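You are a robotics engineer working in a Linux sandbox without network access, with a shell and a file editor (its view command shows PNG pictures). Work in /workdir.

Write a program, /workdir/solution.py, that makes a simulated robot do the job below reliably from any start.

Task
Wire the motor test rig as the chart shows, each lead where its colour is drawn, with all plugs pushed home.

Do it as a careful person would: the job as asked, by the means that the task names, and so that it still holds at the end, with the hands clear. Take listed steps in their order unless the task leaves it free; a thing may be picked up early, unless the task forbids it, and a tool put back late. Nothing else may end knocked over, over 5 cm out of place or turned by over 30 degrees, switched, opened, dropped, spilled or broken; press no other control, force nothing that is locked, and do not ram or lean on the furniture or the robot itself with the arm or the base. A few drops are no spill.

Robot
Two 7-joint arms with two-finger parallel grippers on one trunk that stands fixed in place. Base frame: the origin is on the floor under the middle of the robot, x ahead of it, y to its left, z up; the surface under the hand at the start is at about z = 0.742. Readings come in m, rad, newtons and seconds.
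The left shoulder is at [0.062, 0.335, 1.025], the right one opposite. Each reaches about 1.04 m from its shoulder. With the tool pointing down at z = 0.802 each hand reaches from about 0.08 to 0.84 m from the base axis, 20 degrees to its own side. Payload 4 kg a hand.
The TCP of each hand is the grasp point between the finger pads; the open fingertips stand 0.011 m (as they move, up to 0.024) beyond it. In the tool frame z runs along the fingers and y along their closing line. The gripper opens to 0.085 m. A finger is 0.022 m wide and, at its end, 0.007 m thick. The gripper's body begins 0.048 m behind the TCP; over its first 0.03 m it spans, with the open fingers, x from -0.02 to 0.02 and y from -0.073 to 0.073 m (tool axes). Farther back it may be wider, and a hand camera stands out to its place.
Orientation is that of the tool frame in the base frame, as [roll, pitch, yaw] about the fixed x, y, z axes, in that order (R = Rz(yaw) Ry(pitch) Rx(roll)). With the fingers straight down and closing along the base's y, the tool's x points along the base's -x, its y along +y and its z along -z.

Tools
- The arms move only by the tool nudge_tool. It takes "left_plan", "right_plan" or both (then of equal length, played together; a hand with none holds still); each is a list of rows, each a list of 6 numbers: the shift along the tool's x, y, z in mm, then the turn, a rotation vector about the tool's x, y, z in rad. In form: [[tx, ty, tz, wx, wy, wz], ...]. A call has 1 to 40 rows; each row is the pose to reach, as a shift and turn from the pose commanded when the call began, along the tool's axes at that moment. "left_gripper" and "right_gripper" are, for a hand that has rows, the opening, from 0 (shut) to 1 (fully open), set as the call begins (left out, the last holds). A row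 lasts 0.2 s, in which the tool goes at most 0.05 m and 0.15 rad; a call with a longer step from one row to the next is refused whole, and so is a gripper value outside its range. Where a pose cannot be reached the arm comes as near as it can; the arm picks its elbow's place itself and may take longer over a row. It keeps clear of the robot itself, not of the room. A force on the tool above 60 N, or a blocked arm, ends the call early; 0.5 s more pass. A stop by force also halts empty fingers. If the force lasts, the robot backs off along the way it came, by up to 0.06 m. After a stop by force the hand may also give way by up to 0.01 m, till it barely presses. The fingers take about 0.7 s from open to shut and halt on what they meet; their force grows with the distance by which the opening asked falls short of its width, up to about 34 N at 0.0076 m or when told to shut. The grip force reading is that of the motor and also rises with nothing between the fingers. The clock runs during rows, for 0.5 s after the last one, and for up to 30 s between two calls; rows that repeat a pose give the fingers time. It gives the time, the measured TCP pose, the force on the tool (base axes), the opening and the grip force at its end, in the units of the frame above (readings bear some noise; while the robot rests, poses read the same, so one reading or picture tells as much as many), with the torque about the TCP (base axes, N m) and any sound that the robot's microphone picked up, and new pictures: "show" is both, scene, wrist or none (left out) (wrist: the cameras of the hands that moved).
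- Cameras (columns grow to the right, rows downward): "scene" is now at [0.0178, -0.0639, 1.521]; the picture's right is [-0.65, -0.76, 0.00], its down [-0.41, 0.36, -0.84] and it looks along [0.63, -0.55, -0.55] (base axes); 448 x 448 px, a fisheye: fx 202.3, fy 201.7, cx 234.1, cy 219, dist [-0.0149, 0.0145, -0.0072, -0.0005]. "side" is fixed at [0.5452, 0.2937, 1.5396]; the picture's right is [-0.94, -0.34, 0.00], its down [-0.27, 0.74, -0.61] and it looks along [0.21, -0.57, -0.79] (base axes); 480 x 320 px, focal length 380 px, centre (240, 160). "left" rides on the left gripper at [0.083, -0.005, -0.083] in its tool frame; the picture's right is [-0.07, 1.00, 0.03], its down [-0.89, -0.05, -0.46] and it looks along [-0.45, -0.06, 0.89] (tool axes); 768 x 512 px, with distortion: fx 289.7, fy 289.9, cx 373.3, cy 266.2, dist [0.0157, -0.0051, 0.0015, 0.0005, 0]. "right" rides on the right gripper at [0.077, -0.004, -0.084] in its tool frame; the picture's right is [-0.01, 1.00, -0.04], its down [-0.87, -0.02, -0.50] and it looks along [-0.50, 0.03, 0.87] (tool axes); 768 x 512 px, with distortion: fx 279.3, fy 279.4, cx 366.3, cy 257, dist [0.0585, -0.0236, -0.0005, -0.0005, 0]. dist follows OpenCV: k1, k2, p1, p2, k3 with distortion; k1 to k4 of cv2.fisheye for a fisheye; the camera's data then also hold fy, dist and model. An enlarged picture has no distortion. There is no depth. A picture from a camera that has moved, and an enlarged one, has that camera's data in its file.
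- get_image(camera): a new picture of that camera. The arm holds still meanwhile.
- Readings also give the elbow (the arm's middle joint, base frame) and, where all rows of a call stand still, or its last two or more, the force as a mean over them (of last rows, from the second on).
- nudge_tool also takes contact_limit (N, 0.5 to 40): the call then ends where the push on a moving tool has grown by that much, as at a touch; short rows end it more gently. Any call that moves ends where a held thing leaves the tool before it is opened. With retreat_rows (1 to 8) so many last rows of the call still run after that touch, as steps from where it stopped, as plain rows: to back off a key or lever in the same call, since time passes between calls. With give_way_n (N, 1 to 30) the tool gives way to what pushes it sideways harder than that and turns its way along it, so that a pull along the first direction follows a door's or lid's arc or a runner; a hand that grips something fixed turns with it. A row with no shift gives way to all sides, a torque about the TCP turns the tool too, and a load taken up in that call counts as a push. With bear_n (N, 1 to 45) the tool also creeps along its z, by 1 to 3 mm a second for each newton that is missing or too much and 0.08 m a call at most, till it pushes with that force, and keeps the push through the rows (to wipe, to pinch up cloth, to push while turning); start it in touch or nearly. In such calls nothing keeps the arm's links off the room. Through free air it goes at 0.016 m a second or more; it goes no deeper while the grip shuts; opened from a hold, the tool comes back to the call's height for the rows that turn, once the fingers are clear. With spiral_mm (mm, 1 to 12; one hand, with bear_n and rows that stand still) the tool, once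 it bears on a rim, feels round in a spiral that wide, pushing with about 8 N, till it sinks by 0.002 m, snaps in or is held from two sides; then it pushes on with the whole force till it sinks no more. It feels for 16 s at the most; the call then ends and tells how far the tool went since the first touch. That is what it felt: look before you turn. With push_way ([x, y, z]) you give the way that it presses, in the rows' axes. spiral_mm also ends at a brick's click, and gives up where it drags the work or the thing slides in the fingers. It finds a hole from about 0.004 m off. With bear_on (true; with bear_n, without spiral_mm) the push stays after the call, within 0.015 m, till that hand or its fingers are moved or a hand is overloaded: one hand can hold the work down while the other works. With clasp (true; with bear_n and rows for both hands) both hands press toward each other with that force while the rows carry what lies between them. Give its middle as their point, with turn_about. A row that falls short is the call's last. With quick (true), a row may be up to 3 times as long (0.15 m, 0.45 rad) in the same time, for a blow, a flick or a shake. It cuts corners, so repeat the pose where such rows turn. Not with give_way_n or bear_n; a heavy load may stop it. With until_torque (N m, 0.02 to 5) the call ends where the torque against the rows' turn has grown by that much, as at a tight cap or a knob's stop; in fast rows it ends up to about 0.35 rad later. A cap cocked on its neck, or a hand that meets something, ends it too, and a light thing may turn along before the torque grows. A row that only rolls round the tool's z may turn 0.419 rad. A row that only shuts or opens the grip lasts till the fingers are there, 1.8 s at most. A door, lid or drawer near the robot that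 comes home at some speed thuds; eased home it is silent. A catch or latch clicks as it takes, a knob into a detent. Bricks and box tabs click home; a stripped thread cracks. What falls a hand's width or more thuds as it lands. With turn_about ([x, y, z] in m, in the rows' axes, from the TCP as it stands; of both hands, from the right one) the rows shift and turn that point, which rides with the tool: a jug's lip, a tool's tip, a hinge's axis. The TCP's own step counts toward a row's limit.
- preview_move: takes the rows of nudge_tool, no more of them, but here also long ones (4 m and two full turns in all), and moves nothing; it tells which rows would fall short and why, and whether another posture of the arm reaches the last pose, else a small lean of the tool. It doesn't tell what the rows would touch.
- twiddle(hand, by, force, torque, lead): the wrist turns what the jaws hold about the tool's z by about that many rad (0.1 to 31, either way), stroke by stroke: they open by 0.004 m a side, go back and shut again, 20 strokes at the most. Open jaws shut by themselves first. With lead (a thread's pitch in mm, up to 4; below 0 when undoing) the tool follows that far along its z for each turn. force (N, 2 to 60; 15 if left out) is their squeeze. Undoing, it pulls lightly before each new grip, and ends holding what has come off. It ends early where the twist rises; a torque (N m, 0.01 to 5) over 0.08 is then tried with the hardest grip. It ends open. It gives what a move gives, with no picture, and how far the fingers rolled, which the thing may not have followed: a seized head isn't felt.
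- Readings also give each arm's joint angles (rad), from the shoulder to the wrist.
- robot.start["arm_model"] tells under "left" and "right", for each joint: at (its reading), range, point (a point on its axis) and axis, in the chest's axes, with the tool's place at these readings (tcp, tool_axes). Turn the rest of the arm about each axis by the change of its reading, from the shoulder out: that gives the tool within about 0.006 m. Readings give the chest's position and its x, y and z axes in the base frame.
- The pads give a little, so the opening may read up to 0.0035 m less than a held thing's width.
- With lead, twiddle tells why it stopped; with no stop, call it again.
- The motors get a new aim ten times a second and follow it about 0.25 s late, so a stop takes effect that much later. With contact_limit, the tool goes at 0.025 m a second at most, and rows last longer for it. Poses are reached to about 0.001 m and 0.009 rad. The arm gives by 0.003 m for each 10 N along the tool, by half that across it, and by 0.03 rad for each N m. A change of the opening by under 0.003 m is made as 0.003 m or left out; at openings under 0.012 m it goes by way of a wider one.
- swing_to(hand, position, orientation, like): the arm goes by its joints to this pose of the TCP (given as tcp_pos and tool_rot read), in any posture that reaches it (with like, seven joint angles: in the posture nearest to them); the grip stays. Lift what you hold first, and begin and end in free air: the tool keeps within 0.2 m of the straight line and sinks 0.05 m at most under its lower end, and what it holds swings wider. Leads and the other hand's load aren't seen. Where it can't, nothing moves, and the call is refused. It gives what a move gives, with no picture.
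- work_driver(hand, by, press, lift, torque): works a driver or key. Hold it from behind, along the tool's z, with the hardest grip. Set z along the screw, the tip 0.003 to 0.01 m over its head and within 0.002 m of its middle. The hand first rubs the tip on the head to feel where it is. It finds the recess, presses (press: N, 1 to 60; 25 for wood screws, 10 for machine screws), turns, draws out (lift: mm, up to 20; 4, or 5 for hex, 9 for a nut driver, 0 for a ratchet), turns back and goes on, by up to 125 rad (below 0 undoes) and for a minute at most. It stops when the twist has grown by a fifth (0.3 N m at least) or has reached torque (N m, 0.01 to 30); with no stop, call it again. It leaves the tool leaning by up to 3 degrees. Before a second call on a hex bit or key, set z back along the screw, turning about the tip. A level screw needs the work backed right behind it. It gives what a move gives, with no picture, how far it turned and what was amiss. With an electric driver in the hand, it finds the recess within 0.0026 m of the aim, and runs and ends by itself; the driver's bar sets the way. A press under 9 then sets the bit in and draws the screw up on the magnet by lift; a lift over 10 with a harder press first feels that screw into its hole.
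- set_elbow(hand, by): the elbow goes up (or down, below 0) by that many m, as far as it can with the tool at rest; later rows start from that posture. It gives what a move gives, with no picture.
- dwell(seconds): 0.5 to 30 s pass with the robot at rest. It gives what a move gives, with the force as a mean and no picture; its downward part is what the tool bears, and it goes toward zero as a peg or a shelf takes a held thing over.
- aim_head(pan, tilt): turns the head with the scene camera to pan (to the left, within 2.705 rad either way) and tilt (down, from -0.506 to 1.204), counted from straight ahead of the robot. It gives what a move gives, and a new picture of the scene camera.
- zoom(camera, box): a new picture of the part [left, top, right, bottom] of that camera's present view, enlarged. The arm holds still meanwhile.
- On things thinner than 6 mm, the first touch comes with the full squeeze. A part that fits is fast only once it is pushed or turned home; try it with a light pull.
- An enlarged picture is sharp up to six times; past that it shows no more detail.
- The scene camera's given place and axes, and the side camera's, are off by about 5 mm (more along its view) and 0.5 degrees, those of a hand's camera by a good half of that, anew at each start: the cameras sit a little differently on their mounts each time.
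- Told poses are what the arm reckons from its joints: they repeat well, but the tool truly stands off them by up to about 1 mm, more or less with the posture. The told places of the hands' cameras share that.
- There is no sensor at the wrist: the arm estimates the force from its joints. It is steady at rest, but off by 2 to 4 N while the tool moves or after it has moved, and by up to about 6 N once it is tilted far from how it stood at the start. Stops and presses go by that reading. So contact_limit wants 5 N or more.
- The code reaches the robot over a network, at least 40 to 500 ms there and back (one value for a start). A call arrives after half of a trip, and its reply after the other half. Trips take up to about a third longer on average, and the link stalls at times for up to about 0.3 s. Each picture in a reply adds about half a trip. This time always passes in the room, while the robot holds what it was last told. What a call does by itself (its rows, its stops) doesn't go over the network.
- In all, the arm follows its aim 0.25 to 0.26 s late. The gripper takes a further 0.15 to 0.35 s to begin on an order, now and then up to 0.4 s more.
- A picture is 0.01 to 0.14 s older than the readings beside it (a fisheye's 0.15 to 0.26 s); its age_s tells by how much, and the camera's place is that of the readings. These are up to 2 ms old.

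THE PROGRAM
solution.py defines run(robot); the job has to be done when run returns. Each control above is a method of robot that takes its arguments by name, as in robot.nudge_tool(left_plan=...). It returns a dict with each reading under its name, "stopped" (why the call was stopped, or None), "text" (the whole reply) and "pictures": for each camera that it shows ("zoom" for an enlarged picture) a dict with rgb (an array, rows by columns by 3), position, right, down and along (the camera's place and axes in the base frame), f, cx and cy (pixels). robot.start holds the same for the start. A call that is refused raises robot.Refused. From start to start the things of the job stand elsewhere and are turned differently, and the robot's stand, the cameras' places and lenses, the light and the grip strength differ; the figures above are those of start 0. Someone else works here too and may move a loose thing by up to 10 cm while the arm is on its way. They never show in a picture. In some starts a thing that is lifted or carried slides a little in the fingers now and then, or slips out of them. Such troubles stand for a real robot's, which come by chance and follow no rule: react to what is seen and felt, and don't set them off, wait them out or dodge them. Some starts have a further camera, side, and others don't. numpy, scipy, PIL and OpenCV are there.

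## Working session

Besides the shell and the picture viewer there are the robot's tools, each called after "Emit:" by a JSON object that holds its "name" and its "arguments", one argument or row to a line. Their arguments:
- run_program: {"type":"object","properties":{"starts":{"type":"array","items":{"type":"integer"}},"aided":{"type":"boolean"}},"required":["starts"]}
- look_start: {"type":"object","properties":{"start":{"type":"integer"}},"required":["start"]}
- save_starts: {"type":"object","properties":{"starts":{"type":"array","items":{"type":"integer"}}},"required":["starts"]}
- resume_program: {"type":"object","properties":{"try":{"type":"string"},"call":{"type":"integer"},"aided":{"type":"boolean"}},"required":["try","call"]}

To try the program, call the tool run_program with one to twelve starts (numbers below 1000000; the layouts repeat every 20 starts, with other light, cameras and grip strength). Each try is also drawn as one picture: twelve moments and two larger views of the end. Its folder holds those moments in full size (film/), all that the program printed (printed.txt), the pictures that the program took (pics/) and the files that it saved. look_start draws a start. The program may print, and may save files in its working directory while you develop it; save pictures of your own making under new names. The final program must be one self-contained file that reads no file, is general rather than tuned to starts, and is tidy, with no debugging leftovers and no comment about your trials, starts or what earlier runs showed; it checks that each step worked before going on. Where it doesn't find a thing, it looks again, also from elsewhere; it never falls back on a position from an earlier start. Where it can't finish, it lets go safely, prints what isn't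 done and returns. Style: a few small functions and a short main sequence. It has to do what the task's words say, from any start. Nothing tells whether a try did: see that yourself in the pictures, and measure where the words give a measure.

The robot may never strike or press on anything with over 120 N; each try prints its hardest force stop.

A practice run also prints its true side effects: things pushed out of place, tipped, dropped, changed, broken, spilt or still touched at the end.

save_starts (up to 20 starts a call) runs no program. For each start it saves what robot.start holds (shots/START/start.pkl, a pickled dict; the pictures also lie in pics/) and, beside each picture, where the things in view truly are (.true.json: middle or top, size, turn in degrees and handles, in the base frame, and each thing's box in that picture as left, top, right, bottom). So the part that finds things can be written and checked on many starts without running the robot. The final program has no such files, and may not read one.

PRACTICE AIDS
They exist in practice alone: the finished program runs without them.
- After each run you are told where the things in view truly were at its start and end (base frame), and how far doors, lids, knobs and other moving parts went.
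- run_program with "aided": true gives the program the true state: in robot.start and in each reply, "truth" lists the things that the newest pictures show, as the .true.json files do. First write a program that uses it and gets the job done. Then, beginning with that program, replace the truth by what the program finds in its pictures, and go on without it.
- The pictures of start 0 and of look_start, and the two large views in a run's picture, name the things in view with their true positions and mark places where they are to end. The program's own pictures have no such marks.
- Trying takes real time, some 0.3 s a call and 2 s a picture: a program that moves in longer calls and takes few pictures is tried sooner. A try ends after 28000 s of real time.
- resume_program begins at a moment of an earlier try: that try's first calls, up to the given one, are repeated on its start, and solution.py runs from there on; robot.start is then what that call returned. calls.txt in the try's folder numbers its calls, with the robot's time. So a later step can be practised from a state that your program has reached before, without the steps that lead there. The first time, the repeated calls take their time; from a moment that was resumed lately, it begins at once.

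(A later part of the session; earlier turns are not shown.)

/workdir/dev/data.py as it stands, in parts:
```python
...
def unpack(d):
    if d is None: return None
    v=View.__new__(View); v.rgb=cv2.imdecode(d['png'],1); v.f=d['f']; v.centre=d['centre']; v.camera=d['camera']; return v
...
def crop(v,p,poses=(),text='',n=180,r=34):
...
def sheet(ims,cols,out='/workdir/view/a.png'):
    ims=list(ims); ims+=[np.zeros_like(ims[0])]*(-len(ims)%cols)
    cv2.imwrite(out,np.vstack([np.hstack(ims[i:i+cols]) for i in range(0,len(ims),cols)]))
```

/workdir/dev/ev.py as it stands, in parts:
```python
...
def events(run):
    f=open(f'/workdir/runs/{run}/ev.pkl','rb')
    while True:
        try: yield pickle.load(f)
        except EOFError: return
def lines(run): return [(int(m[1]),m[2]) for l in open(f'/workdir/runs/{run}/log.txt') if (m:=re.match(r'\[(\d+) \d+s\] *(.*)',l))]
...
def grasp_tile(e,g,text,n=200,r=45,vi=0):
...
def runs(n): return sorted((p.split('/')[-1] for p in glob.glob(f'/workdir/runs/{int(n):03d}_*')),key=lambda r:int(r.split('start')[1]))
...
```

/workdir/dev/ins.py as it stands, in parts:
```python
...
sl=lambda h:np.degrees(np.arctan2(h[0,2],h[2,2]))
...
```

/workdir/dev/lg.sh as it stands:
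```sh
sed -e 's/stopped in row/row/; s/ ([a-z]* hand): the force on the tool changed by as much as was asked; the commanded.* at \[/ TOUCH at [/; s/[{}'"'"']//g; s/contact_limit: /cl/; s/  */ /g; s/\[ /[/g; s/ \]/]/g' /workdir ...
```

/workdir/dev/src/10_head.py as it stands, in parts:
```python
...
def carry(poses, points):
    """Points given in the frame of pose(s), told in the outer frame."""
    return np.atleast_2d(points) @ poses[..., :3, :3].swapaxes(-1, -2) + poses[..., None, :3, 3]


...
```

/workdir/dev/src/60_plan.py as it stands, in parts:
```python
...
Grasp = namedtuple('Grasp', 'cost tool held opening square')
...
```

```bash
cd /workdir/dev; cat > h.py <<'E'
from ins import *
T=[]; keep=eval('lambda f,d,r,n:'+sys.argv[2])
for r in runs(sys.argv[1]):
  for e in events(r):
    if e['kind']=='hand' and keep(e['plug'][2],abs(sl(e['held'])-sl(e['plug'][0])),int(r[9:]),e['n']):
        v=unpack(e['views'][0]); P=e['plug'][0]
        T.append(crop(v,carry(P,8*Z)[0],[P],f"{r[9:]} {e['n']} f{e['plug'][2]:.2f} {sl(e['held']):.0f}>{sl(P):.0f}",200,34))
print(len(T)); sheet(T[:32],8)
E
python3 h.py 13 "f<0.22 or d>9 or (r,n) in ((2,1106),(8,702),(15,577),(8,209))"; for x in "2 441" "2 1106" "1 712" "4 413" "5 275"; do set -- $x; sh lg.sh 013_start$1 | grep -A7 "^\[$2 " | cut -c1-150 | head -7; echo; done
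```

```text
23
[441 786s] in hand 0.61 d [-0.1 -0.4 0.4] tip(plug axes) [-0.4 -1.6 0.2] slant -86.6 -84.5 w 12.8
[443 790s] play cl7 TOUCH at [-164.8 -17.5 78.6] d [-0.7 1.1 11.] F [-2.6 -0.6 -1.2] w 12.8
[444 803s] play bear_n: 16, spiral_mm: 3 SANK at [-162.8 -17. 71.5] d [2. 0.5 -7.1] F [-3.9 -0.4 -2.7] w 12.8
[450 812s] play the arm was blocked at [-163.2 -64.8 128.5] d [4.3 23.3 -78.3] F [-3.7 -2.3 -5.5] w 2.4
[450 812s] SETBACK the hand was held up on its way < wire handle push_home press point_at travel
[450 812s] SETBACK there is no way to lay the plug down < <module> run run wire handle lay_down
[463 833s] INSPECT right yellow 0.87 at [142.7 164.6 5.5] pin [-0.2 -1. -0.] sl [1. -0.2 0.] moved 2

[1106 2012s] in hand 0.29 d [0.8 -0.1 0.3] tip(plug axes) [-0.1 0.2 -0.7] slant -82.1 -83.2 w 12.0
[1106 2012s] SETBACK the plug has slipped < _run_code <module> run run wire handle insert
[1106 2012s] SETBACK there is no way to lay the plug down < <module> run run wire handle lay_down
[1118 2032s] swing
[1119 2032s] INSPECT right orange -0.28 at [-55.9 -34. 2.4] pin [-0.1 0.9 0.5] sl [-1. -0.1 -0.1] moved 5
[1119 2032s] SETBACK no loose plug is there < <module> run run wire handle plan
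[1121 2041s] swing

[712 1347s] in hand 0.71 d [2.9 0.6 0.5] tip(plug axes) [-0.6 -9.8 -4.6] slant -82.2 -101.3 w 12.0
[712 1347s] SETBACK the plug has slipped < _run_code <module> run run wire handle insert
[712 1347s] SETBACK there is no way to lay the plug down < <module> run run wire handle lay_down
[713 1350s] play cl8 TOUCH at [18.8 -14.9 91.6] d [-0.3 0.7 9.4] F [-2. -2.6 3.9] w 12.0
[719 1360s] swing
[725 1367s] INSPECT right yellow -0.07 at [-130.7 48.4 38.8] pin [-0.1 1. 0.] sl [1. 0.1 0.2] moved 9
[725 1367s] SETBACK no loose plug is there < <module> run run wire handle plan

[413 916s] in hand 0.34 d [-1.4 0.2 -3.1] tip(plug axes) [12. -0.2 -1.9] slant -52.9 -68.0 w 12.9
[413 916s] SETBACK the plug has slipped < _run_code <module> run run wire handle insert
[415 927s] swing
[420 936s] laid [-135.5 174.9 35.2] pin [0. 0. -1.]
[422 942s] heard: thud
[423 946s] swing
[428 952s] INSPECT left orange 0.75 at [-0.3 146.7 10.2] pin [0.2 -1. 0.2] sl [1. 0.2 -0.2] moved 3

[275 566s] in hand 0.49 d [0.3 0. -0.6] tip(plug axes) [0. 3.8 -0.6] slant -79.3 -85.0 w 12.0
[277 571s] play cl7 TOUCH at [204.1 -9. 72.9] d [0.1 -0.1 13.5] F [-3.5 1.5 3.5] w 12.0
[278 588s] play bear_n: 16, spiral_mm: 3 at [207.3 -9.1 72.3] d [3.2 -0.1 -0.6] F [-1.1 -0. 6.3] w 12.0
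[280 590s] in hand 0.45 d [0.2 0. 0.3] tip(plug axes) [0. -0.4 -0.2] slant -85.0 -84.8 w 12.0
[282 595s] play cl7 TOUCH at [204.1 -10.4 73.1] d [-0.4 -2.4 9.8] F [-3.6 -0.8 1.6] w 12.0
[283 612s] play bear_n: 16, spiral_mm: 5 at [210.2 -12.4 72.3] d [6.2 -2.1 -0.8] F [-1.6 2.8 9.] w 12.0
[283 612s] SETBACK the pin did not find the socket < _run_code <module> run run wire handle insert
```

View /workdir/view/a.png

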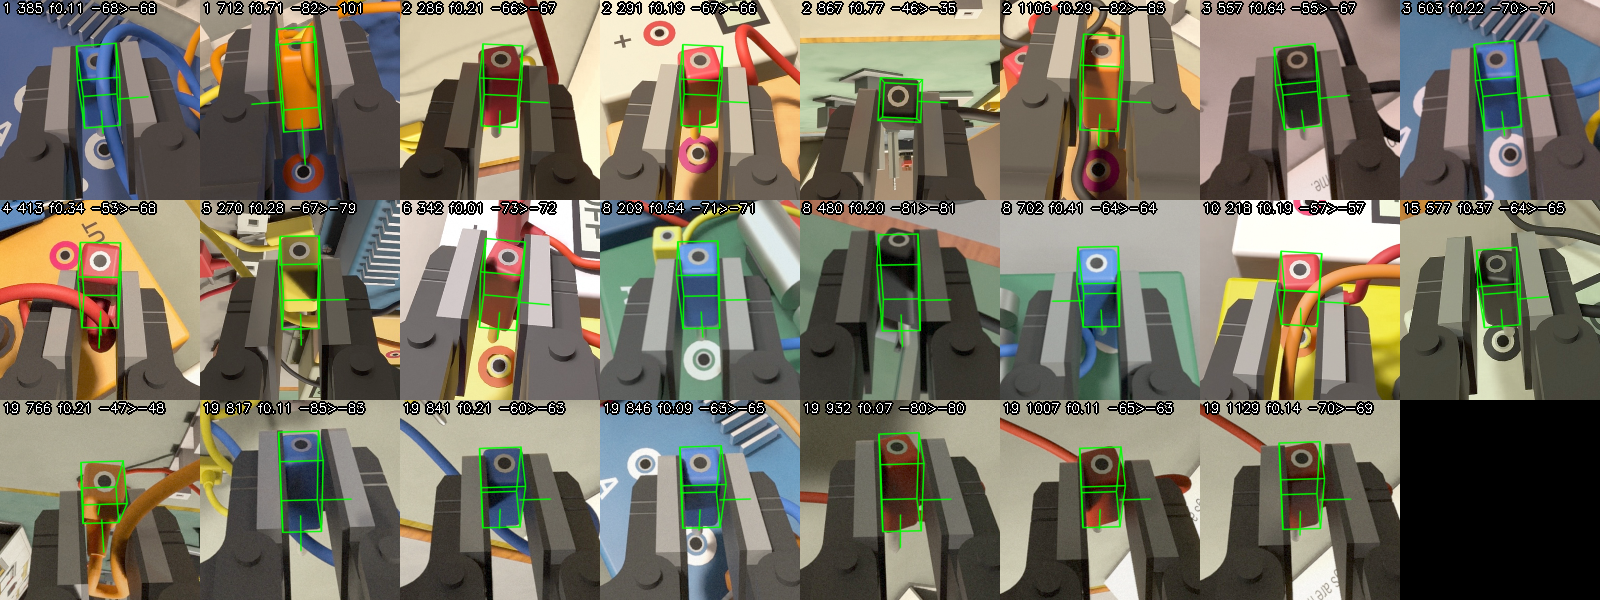

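```bash
cd /workdir/dev; cat > rl.py <<'E'
from ins import *
T=[]
for r in runs(sys.argv[1]):
    L=lines(r)
    for e in events(r):
        if e['kind']=='inspect': last=e
        if e['kind']=='plan' and e['socket'] is None and any(l.startswith('laid') and e['n']-16<n<e['n'] for n,l in L):
            P=last['plug'][0]; T.append(grasp_tile(last,Grasp(*e['grasp']),f"{r[9:]} {P[0,3]:.0f},{P[1,3]:.0f},{P[2,3]:.0f} pz{P[2,2]:.1f} sz{P[2,0]:.1f}",180))
print(len(T)); sheet(T,9)
E
python3 rl.py 13; cp ../view/a.png ../view/b.png; python3 ev.py 13 "'nothing' in t or 'fingers' in t or 'LOST' in t or 'rose' in t or 'its.way' in t"
```

```text
66
38
```

View /workdir/view/b.png

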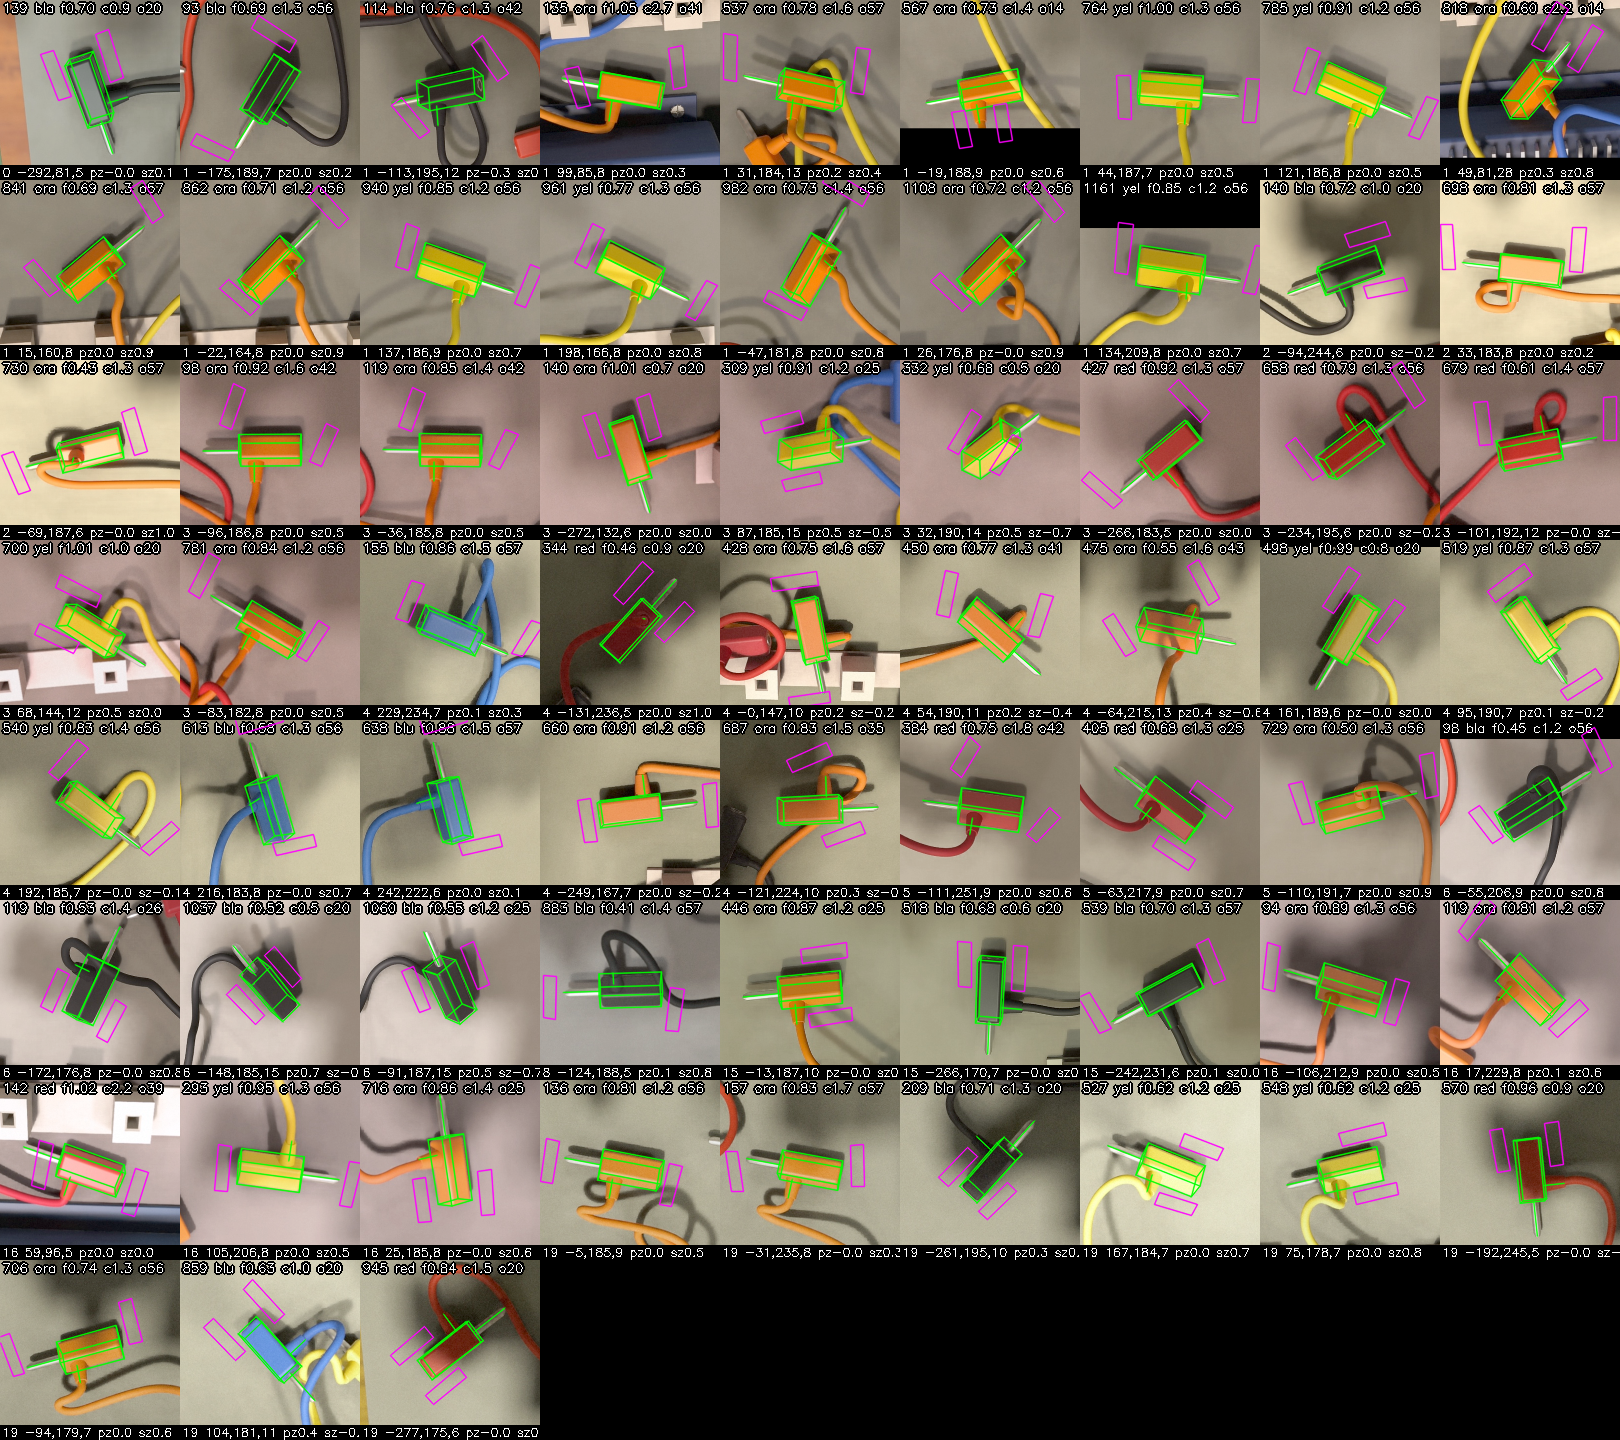

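View /workdir/view/a.png

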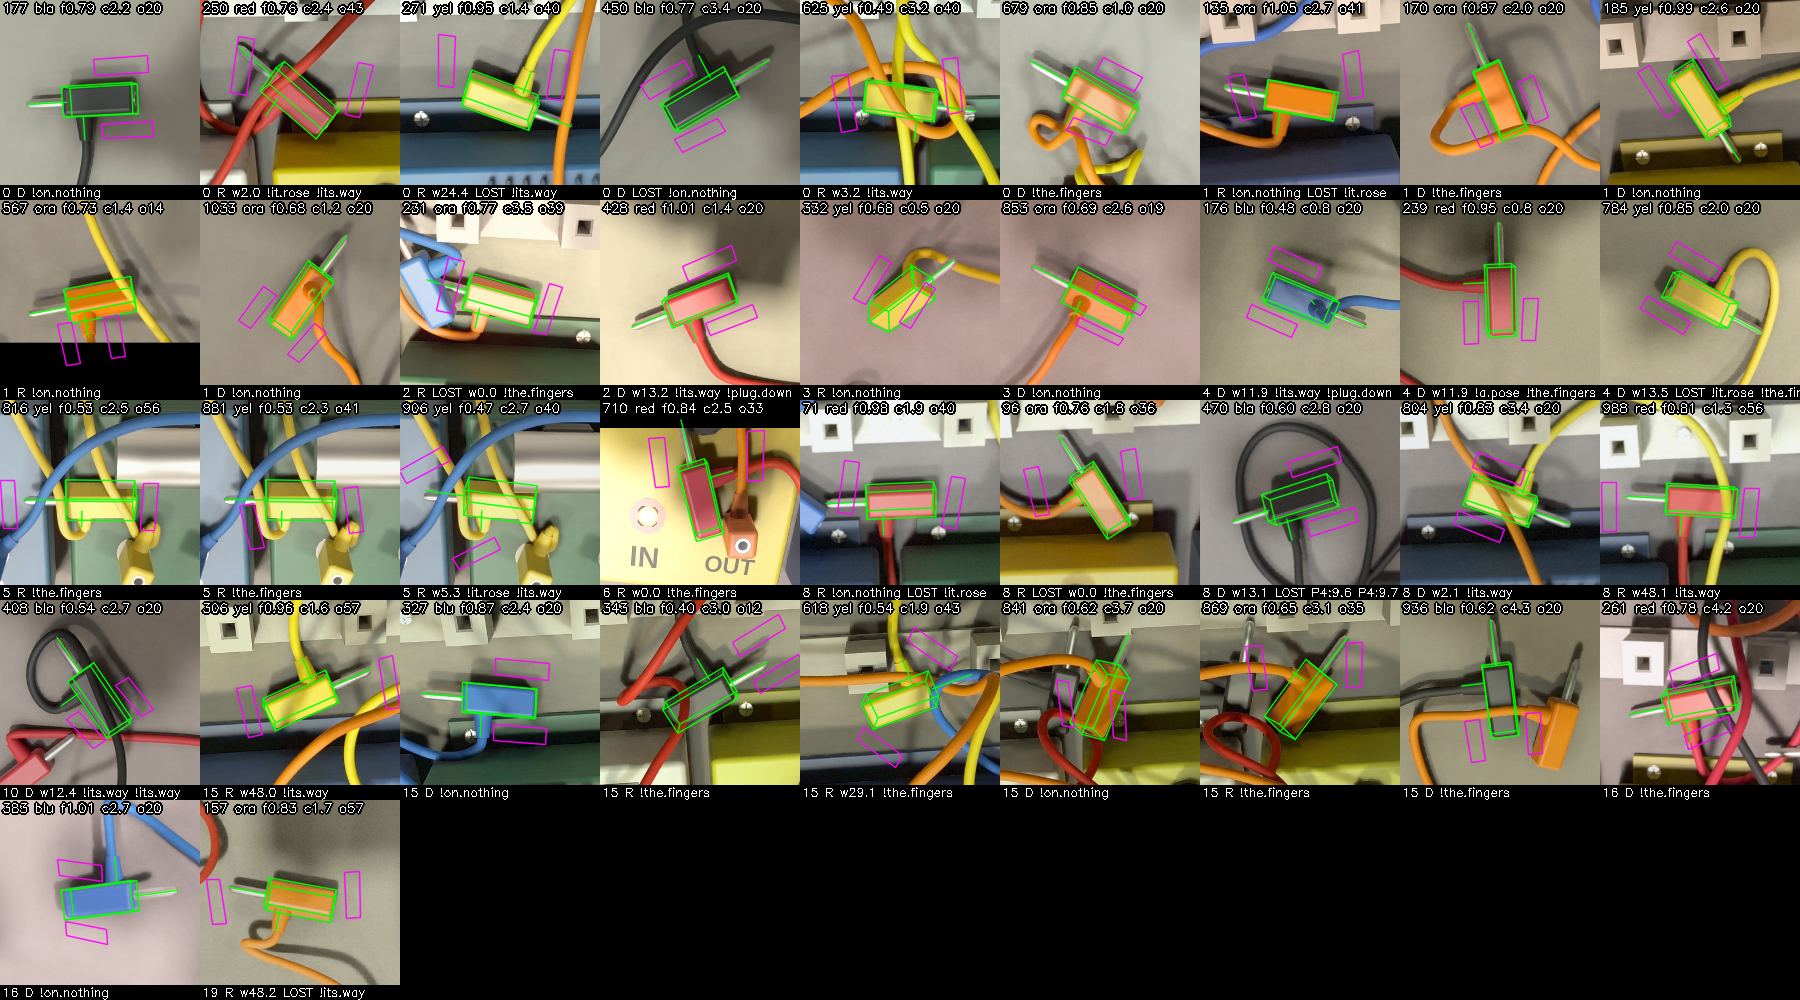

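```bash
cd /workdir; ls; ls dev dev/src; wc -l dev/src/*.py; cat dev/build.sh
```

```text
dev
ev.pkl
log.txt
pics
runs
shots
solution.py
start0
view
dev:
base0.py
build.sh
data.py
dbg.py
ev.py
exp1.py
exp2.py
exp3.py
exp4.py
exp5.py
exp6.py
g2.py
geo.py
gt.pkl
gt2.pkl
h.py
ins.py
k.py
lg.sh
lib.py
m.py
mont.py
old
rl.py
s.py
sock.pkl
src
st.py
t1.py
t10.py
t11.py
t12.py
t13.py
t14.py
t15.py
t16.py
t17.py
t18.py
t2.py
t3.py
t4.py
t5.py
t6.py
t7.py
t8.py
t9.py
v1.py
v2.py

dev/src:
10_head.py
20_view.py
25_terrain.py
30_arm.py
40_rig.py
50_plugs.py
55_looking.py
60_plan.py
70_hands.py
80_job.py
   90 dev/src/10_head.py
   52 dev/src/20_view.py
   65 dev/src/25_terrain.py
  184 dev/src/30_arm.py
  116 dev/src/40_rig.py
  175 dev/src/50_plugs.py
   64 dev/src/55_looking.py
  106 dev/src/60_plan.py
  133 dev/src/70_hands.py
  147 dev/src/80_job.py
 1132 total
cd /workdir; cat dev/src/*.py $@ > solution.py; python3 -c "import solution"
```

```bash
cd /workdir; cat dev/src/10_head.py dev/src/20_view.py dev/src/25_terrain.py dev/src/30_arm.py
```

```text
"""Wires the motor test rig as its chart shows.

Lengths are in mm. Places are told in the rig's frame: the origin is on the table under the middle of the row of
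sockets, x runs along the row from the supply to the motor, y to the back of the rig, z up. A pose is a 4 x 4 matrix.
A plug's frame sits in the middle of its body, with z along the pin and x along the sleeve where the cord leaves.
"""
from collections import namedtuple
from contextlib import suppress
from itertools import product
from operator import attrgetter

import cv2
import numpy as np
from scipy.ndimage import median_filter
from scipy.optimize import least_squares
from scipy.spatial.transform import Rotation

X, Y, Z = np.eye(3)
RANDOM = np.random.default_rng(0)

# The make of the rig.
TOP = 40
SOCKETS = np.array([[x, 0., TOP] for x in (-220, -180, -115, -75, -13, 27, 73, 113, 180, 220)])
POSTS = np.array([[x, 121.6, 22] for x in range(-225, 226, 50)])
MODULES = [(-250, -150, (225, 225, 220)), (-140, -50, (220, 180, 40)), (-40, 140, (50, 100, 160)),
           (150, 250, (60, 130, 90))]
FRONT, BACK = -34, 65
# What a hand keeps off, as left, right, front, back and top.
OBSTACLES = [(-250, 250, FRONT, BACK, TOP), (-243, 243, -47, 78, 3.5),                    # modules and their flanges
             (-105, -85, 36, 56, 54), (8, 92, 38, 58, 54), (172, 236, 37, 59, 66),        # fuse cap, heat sink, motor
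             (-240, 240, 112, 132, 3), *[(x - 8, x + 8, 114, 129, z) for x, _, z in POSTS],    # rack and its posts
             (-260, 260, 300, 999, 290),                                                  # the chart's ground
             (-999, -372, -100, 240, 145), (-999, -372, 240, 999, 290)]                   # the neighbour's bench

# The make of a plug: where sleeve and pin tip lie along it. Its body is 12 x 12 x 30.
SLEEVE, TIP = 7, 33
COLOURS = ('black', 'red', 'orange', 'yellow', 'blue')
HUES = dict(red=(-35, -20, 9, 16), orange=(9, 16, 35, 44), yellow=(35, 44, 70, 85), blue=(190, 210, 235, 255))
INKS = ((1, 1, 1), (0.1, 1, 1), (0, 0.45, 1), (0, 0.1, 1), (1, 0.55, 0.1))

# The make of the robot.
ROUGH_TABLE_HEIGHT = 742
UPPER_ARM, FOREARM, HAND = 420.8, 314.4, 309.5
FINGERTIP, FULL_OPENING = 24, 85


class Setback(Exception):
    """A step did not work; the job goes on with a fresh look."""


# ---------------------------------------------------------------- geometry

def unit(v):
    return np.asarray(v, float) / np.linalg.norm(v, axis=-1, keepdims=True)


def pose(place=(0, 0, 0), turn=(0, 0, 0)):
    """Pose(s) from a place and a rotation vector in degrees."""
    place, turn = np.broadcast_arrays(np.asarray(place, float), np.asarray(turn, float))
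    result = np.tile(np.eye(4), place.shape[:-1] + (1, 1))
    result[..., :3, :3] = Rotation.from_rotvec(np.radians(turn).reshape(-1, 3)).as_matrix().reshape(turn.shape + (3,))
    result[..., :3, 3] = place
    return result


def facing(place, z, x):
    """The pose with that z axis whose x axis lies nearest to x."""
    y = unit(np.cross(z, x))
    result = pose(place)
    result[:3, :3] = np.column_stack([np.cross(y, unit(z)), y, unit(z)])
    return result


def carry(poses, points):
    """Points given in the frame of pose(s), told in the outer frame."""
    return np.atleast_2d(points) @ poses[..., :3, :3].swapaxes(-1, -2) + poses[..., None, :3, 3]


def difference(a, b):
    """Shift (mm) and turn (rad) from pose a to pose b, in a's axes."""
    step = np.linalg.inv(a) @ b
    return step[:3, 3], Rotation.from_matrix(step[:3, :3]).as_rotvec()


def apart(a, b):
    """Distance (mm) and angle (degrees) between two poses."""
    shift, turn = difference(a, b)
    return np.linalg.norm(shift), np.degrees(np.linalg.norm(turn))


# ---------------------------------------------------------------- pictures

def logs(rgb):
    """Log colours, in which light and shade only add."""
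    return np.log(np.asarray(rgb, np.float32) + 8)


def ramp(values, zero, one):
    return np.clip((values - zero) / (one - zero), 0, 1)


def grid(left, right, front, back, z, step):
    x, y = np.meshgrid(np.arange(left, right, step), np.arange(front, back, step))
    return np.stack([x, y, np.full(x.shape, float(z))], -1)


class View:
    """A picture without distortion, and the pose of its camera."""

    def __init__(self, picture):
        self.rgb, self.f = picture['rgb'], picture['f']
        self.centre = np.array([picture['cx'], picture['cy']]) - 0.5
        self.camera = facing(1000 * picture['position'], picture['along'], picture['right'])

    def pixels(self, points):
        local = (points - self.camera[:3, 3]) @ self.camera[:3, :3]
        return local[..., :2] / np.maximum(local[..., 2:], 1) * self.f + self.centre

    def colours(self, points):
        """The colours seen at a 2-d array of points."""
        return cv2.remap(self.rgb, self.pixels(points).astype(np.float32), None, cv2.INTER_LINEAR,
                         borderMode=cv2.BORDER_REPLICATE)

    def shows(self, points, margin=0):
        at = self.pixels(points)
        return ((at >= margin) & (at < np.array(self.rgb.shape[1::-1]) - margin)).all(-1)


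def zoom(robot, camera, middle, half_width):
    size = np.array(robot.start['pictures'][camera]['rgb'].shape[1::-1])
    half = size * min(half_width / size[0], 0.5)
    middle = np.clip(middle, half, size - half)
    box = np.r_[middle - half, middle + half].round().astype(int).tolist()
    return View(robot.zoom(camera=camera, box=box)['pictures']['zoom'])


def head_view(robot, pan, tilt, half_angle):
    lens = robot.aim_head(pan=float(pan), tilt=float(tilt))['pictures']['scene']
    robot.dwell(seconds=0.5)
    return zoom(robot, 'scene', [lens['cx'], lens['cy']], lens['f'] * half_angle)


# ---------------------------------------------------------------- room for the hand

def box_points(low, high, step):
    """Points on the faces of a box."""
    points = np.array(list(product(*[np.linspace(a, b, int(np.ceil((b - a) / step)) + 1) for a, b in zip(low, high)])))
    return points[((points == low) | (points == high)).any(1)]


def fingertip(opening):
    """How far the fingertips stand beyond the tool's origin."""
    return np.sqrt(57 ** 2 - (opening / 2 - 5.4) ** 2) - 33


# One finger, told from the middle of its tip's inner edge: pad, rib and links.
FINGER_POINTS = np.concatenate([box_points(*box) for box in (
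    ((-11, 0, 0), (11, 6.5, 0), 4.4), ((-11, 0, -36), (11, 6.5, -6), 11), ((-7, 13.3, -36), (7, 13.3, -7), 7.5),
    ((-14, 10, -46), (14, 32, -46), 10), ((-19, 0, -60), (19, 38, -60), 13))])
HAND_POINTS = np.concatenate([box_points(low, high, 22) for low, high in (
    ((-20, -68, -85), (20, 68, -65)), ((-38, -42, -150), (38, 42, -85)),          # links, palm
    ((50, -17, -114), (95, 17, -82)), ((20, -45, -190), (80, 45, -133)),          # camera, its bracket
    ((-59, -21, -121), (-38, 21, -77)),                                           # the box on the palm's other side
    ((-44, -44, -260), (44, 44, -150)), ((-58, -58, -370), (58, 58, -270)))])     # wrist
PLUG_POINTS = np.r_[box_points((-6, -6, -15), (6, 6, 15), 3), box_points((-2, -2, 17), (2, 2, TIP), 4),
                    box_points((8, -3, SLEEVE - 3), (17, 3, SLEEVE + 3), 3)]


class Terrain:
    """Height maps of what stands on the bench, widened by several margins."""
    corner = np.array([-450, -130])

    def __init__(self):
        self.chart([])

    def chart(self, filled_sockets):
        boxes = OBSTACLES + [(x - 6, x + 6, -6, 7, TOP + 30) for x in SOCKETS[list(filled_sockets), 0]]
        heights = np.zeros((900, 500), np.float32)
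        for *sides, top in sorted(boxes, key=lambda box: box[4]):
            left, right, front, back = np.int_(sides - self.corner.repeat(2)).clip(0)
            heights[left:right, front:back] = top
        self.maps = {margin: cv2.dilate(heights, cv2.getStructuringElement(cv2.MORPH_ELLIPSE, (2 * margin + 1,) * 2))
                     for margin in (1, 3, 5, 12)}

    def gaps(self, tools, points, margin):
        """How high the lowest of the points, which ride on each pose, is over the terrain."""
        points = carry(tools, points)
        cells = np.int_(points[..., :2] - self.corner).clip(0, [899, 499])
        return (points[..., 2] - self.maps[margin][cells[..., 0], cells[..., 1]]).min(-1)

    def finger_gaps(self, tools, opening, margin):
        """The gap under the fingers at an opening."""
        tips = np.multiply.outer(opening / 2, Y) + np.multiply.outer(fingertip(opening - 6), Z)
        return np.minimum(*(self.gaps(tools @ pose(turn=turn * Z) @ pose(tips), FINGER_POINTS, margin) for turn in (0, 180)))

    def room(self, tools):
        """The gap under the hand's body."""
        return self.gaps(tools, HAND_POINTS, 12)

    def detour(self, tools):
        """A path bent up and toward the robot as far as the hand needs."""
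        bulge = np.sin(np.linspace(0, np.pi, len(tools)))[:, None]
        needed = min(self.room(tools[[0, -1]]).min() - 3, 20)
        paths = [pose(bulge * [0, -ahead, up]) @ tools for ahead, up in ((0, 0), (20, 30), (50, 60), (100, 90))]
        return max(paths, key=lambda path: min(self.room(path[::25]).min(), needed))


# ---------------------------------------------------------------- arms

class Arm:
    """One arm with its gripper and camera, worked in the rig's frame."""

    def __init__(self, robot, side, terrain):
        self.robot, self.side, self.terrain = robot, side, terrain
        sign = 1 if side == 'left' else -1
        self.signs = np.array([-sign, 1, sign, 1, sign, 1, sign])
        self.limits = np.array(robot.start['arm_model'][side]['range'])
        self.shoulder = 1000 * np.array(robot.start['chest position']) + [60, 332 * sign, 0]
        self.rig = pose([550, 0, ROUGH_TABLE_HEIGHT], -90 * Z)   # the rig's frame in the base frame, as this arm finds it
        self.mount = np.eye(4)      # from the camera's told pose to its true one
        self.grey = None            # how the grey mat looks to the camera, once it is calibrated
        self.shut = False
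        self.read(robot.start)
        self.order = self.reading
        self.lens = View(robot.start['pictures'][side])
        self.lens.camera = np.linalg.inv(self.reading) @ self.lens.camera

    def read(self, reply):
        self.reading = pose(1000 * np.array(reply[self.side + '_tcp_pos']))
        self.reading[:3, :3] = Rotation.from_euler('xyz', reply[self.side + '_tool_rot']).as_matrix()
        self.joints = np.array(reply[self.side + '_joint angles'])
        self.width = 1000 * reply[self.side + '_width']
        self.force = np.array(reply[self.side + '_wrist_force'])

    @property
    def tool(self):
        """The measured pose of the tool."""
        return np.linalg.inv(self.rig) @ self.reading

    @property
    def aim(self):
        """The commanded pose of the tool."""
        return np.linalg.inv(self.rig) @ self.order

    @property
    def holding(self):
        return self.shut and self.width > 1.5

    def postures(self, tool):
        """Joint angles that reach a pose, for many places of the elbow, and how awkward each is."""
        tool = self.rig @ tool
        wrist = tool[:3, 3] - HAND * tool[:3, 2] - self.shoulder
        span = np.linalg.norm(wrist)
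        if not 260 < span < 724:
            return np.zeros((0, 7)), np.zeros(0)
        swivel = np.linspace(-1.2, 1.2, 17)[:, None]
        aside = unit(np.cross(wrist, Z))
        lift = np.arccos((span ** 2 + UPPER_ARM ** 2 - FOREARM ** 2) / (2 * span * UPPER_ARM))
        out = np.cos(swivel) * np.cross(aside, wrist / span) + np.sin(swivel) * aside
        upper = np.cos(lift) * wrist / span + np.sin(lift) * out
        fore = unit(wrist - UPPER_ARM * upper)
        hinge = unit(np.cross(upper, fore))
        hand = np.stack([np.cross(hinge, fore), hinge, fore], 1) @ tool[:3, :3] * [-1, -1, 1]
        joints = np.column_stack([ball_angles(np.stack([np.cross(hinge, upper), hinge, upper], 2)),
                                  np.arccos((upper * fore).sum(1)), ball_angles(hand)])
        flipped = joints * [1, 1, 1, 1, 1, -1, 1] + [0, 0, 0, 0, np.pi, 0, np.pi]
        joints = (np.r_[joints, flipped] * self.signs + np.pi) % (2 * np.pi) - np.pi
        room = np.minimum(joints - self.limits[:, 0], self.limits[:, 1] - joints).min(1)
        awkward = 6 * np.maximum(0.4 - room, 0) + 4 * np.maximum(0.4 - abs(joints[:, 5]), 0)
        return joints[room > 0.08], (awkward + np.tile(swivel[:, 0], 2) ** 2)[room > 0.08]

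    def posture(self, tool, near=None):
        """The best joint angles for a pose when coming from near, and their cost (infinite if there are none)."""
        joints, cost = self.postures(tool)
        if not len(joints):
            return None, np.inf
        cost = cost + 0.4 * np.linalg.norm(joints - (self.joints if near is None else near), axis=1)
        return joints[cost.argmin()], cost.min()

    def play(self, tools, opening=None, **options):
        """Goes through the poses, one to a row. Returns why it was stopped, or None."""
        steps = [difference(self.aim, tool) for tool in tools]
        options[self.side + '_plan'] = [np.concatenate(step).tolist() for step in steps]
        if opening is not None:
            options[self.side + '_gripper'] = opening / FULL_OPENING
        reply = self.robot.nudge_tool(**options)
        self.read(reply)
        self.order = self.rig @ tools[-1]
        if reply['stopped'] or 'bear_n' in options or 'out of reach' in reply['text']:
            self.order = self.reading
        return reply['stopped']

    def move(self, tool, step=30, **options):
        """Goes straight to a pose."""
        shift, turn = difference(self.aim, tool)
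        count = int(max(np.linalg.norm(shift) / step, np.linalg.norm(turn) / 0.12)) + 1
        shares = np.linspace(0, 1, min(count, 40) + 1)[1:, None]
        return self.play(self.aim @ pose(shares * shift, shares * np.degrees(turn)), **options)

    def grip(self, opening):
        self.play([self.aim], opening)
        self.shut = opening == 0

    def swing(self, tool, joints):
        """Goes to a pose by the joints."""
        goal = self.rig @ tool
        try:
            self.read(self.robot.swing_to(hand=self.side, position=(goal[:3, 3] / 1000).tolist(), like=joints.tolist(),
                                          orientation=Rotation.from_matrix(goal[:3, :3]).as_euler('xyz').tolist()))
            self.order = self.reading
        except self.robot.Refused:
            pass
        if max(apart(self.tool, tool)) > 4:
            raise Setback('there is no way to a pose')

    def route(self, tool, joints):
        """Poses on the way to a pose, turned as evenly moving joints turn them, and those joint angles."""
        angles = np.linspace(self.joints, joints, 1000)
        tools = np.linalg.inv(self.rig)
        for angle, axis in zip(np.degrees(angles * self.signs).T, (Z, Y, Z, Y, Z, Y, Z)):
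            tools = tools @ pose(turn=angle[:, None] * axis)
        tools = tools @ pose(turn=180 * Z)
        tools[:, :3, 3] = np.linspace(self.aim[:3, 3], tool[:3, 3], 1000)
        tools = self.terrain.detour(tools)
        turns = Rotation.from_matrix(tools[:, :3, :3])
        shifts = np.linalg.norm(np.diff(tools[:, :3, 3], axis=0), axis=1)
        least = max(abs(joints - self.joints).max() / 0.15, 0.1) / 1000
        rows = np.cumsum(np.maximum((turns[:-1].inv() * turns[1:]).magnitude() / 0.12, shifts / 35).clip(least))
        chosen = 1 + np.searchsorted(rows, np.linspace(0, rows[-1], int(rows[-1]) + 2)[1:])
        return tools[chosen], angles[chosen]

    def travel(self, tool, joints=None, **options):
        """Goes through free air to a pose, leg by leg, putting the posture right wherever it strays."""
        joints = self.posture(tool)[0] if joints is None else joints
        if joints is None:
            raise Setback('a pose is out of reach')
        tools, angles = self.route(tool, joints)
        for leg in np.array_split(np.arange(len(tools)), (len(tools) + 11) // 12):
            if self.play(tools[leg], **options):
                raise Setback('the hand was held up on its way')
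            if max(apart(self.tool, tools[leg[-1]])) > 4 or abs(self.joints - angles[leg[-1]]).max() > 0.5:
                self.swing(tools[leg[-1]], angles[leg[-1]])

    def inward(self, place):
        """The level direction from a place to the shoulder."""
        return unit((carry(np.linalg.inv(self.rig), self.shoulder)[0] - place) * [1, 1, 0])

    def above(self, tool, height):
        """The pose at a height over another, drawn in toward the shoulder where the reach is short."""
        ways = pose((height - tool[2, 3]) * Z + np.outer((0, 10, 20, 35, 60), self.inward(tool[:3, 3]))) @ tool
        return next((way for way in ways if len(self.postures(way)[0])), ways[-1])

    def rise(self, height, **options):
        if self.aim[2, 3] < height - 5 and self.move(self.above(self.aim, height), **options):
            raise Setback('the hand was held back as it rose')

    def park(self):
        rest = np.linalg.inv(self.rig) @ facing(self.shoulder * [1, 1.9, 1] + [250, 0, 20], -Z, X)
        if apart(self.tool, rest)[0] > 20:
            self.rise(180)
            self.travel(rest)

    def viewpoint(self, target, way, distance, up):
        """The tool pose whose camera looks that way at a target, past the fingers; up is the top of the picture."""
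        sight = facing(self.lens.camera[:3, 3], [-0.21, 0, 1], X)
        return facing(target - distance * unit(way), way, up) @ np.linalg.inv(sight)

    def picture(self, target, radius):
        """An enlarged picture of what lies within a radius of a target."""
        local = carry(np.linalg.inv(self.tool), target)[0]
        depth = (local - self.lens.camera[:3, 3]) @ self.lens.camera[:3, 2]
        view = zoom(self.robot, self.side, self.lens.pixels(local), 1.5 * self.lens.f * radius / depth)
        view.camera = np.linalg.inv(self.rig) @ view.camera @ self.mount
        return view

    def look(self, target, way, distance, radius, up=Y):
        """Goes to take a picture of a target, looking that way or, where that can't be done, from nearer the robot."""
        for lean in (0, 0.1, 0.2, 0.35, 0.5, 0.75, 1.1):
            tool = self.viewpoint(target, way - lean * self.inward(target), distance, up)
            if len(self.postures(tool)[0]) and self.terrain.room(tool) > 15:
                self.travel(tool)
                return self.picture(target, radius)
        raise Setback('a place cannot be looked at')


def ball_angles(turns):
    """The z-y-z angles of rotation matrices."""
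    return np.column_stack([np.arctan2(turns[:, 1, 2], turns[:, 0, 2]), np.arccos(turns[:, 2, 2].clip(-1, 1)),
                            np.arctan2(turns[:, 2, 1], -turns[:, 2, 0])])
```

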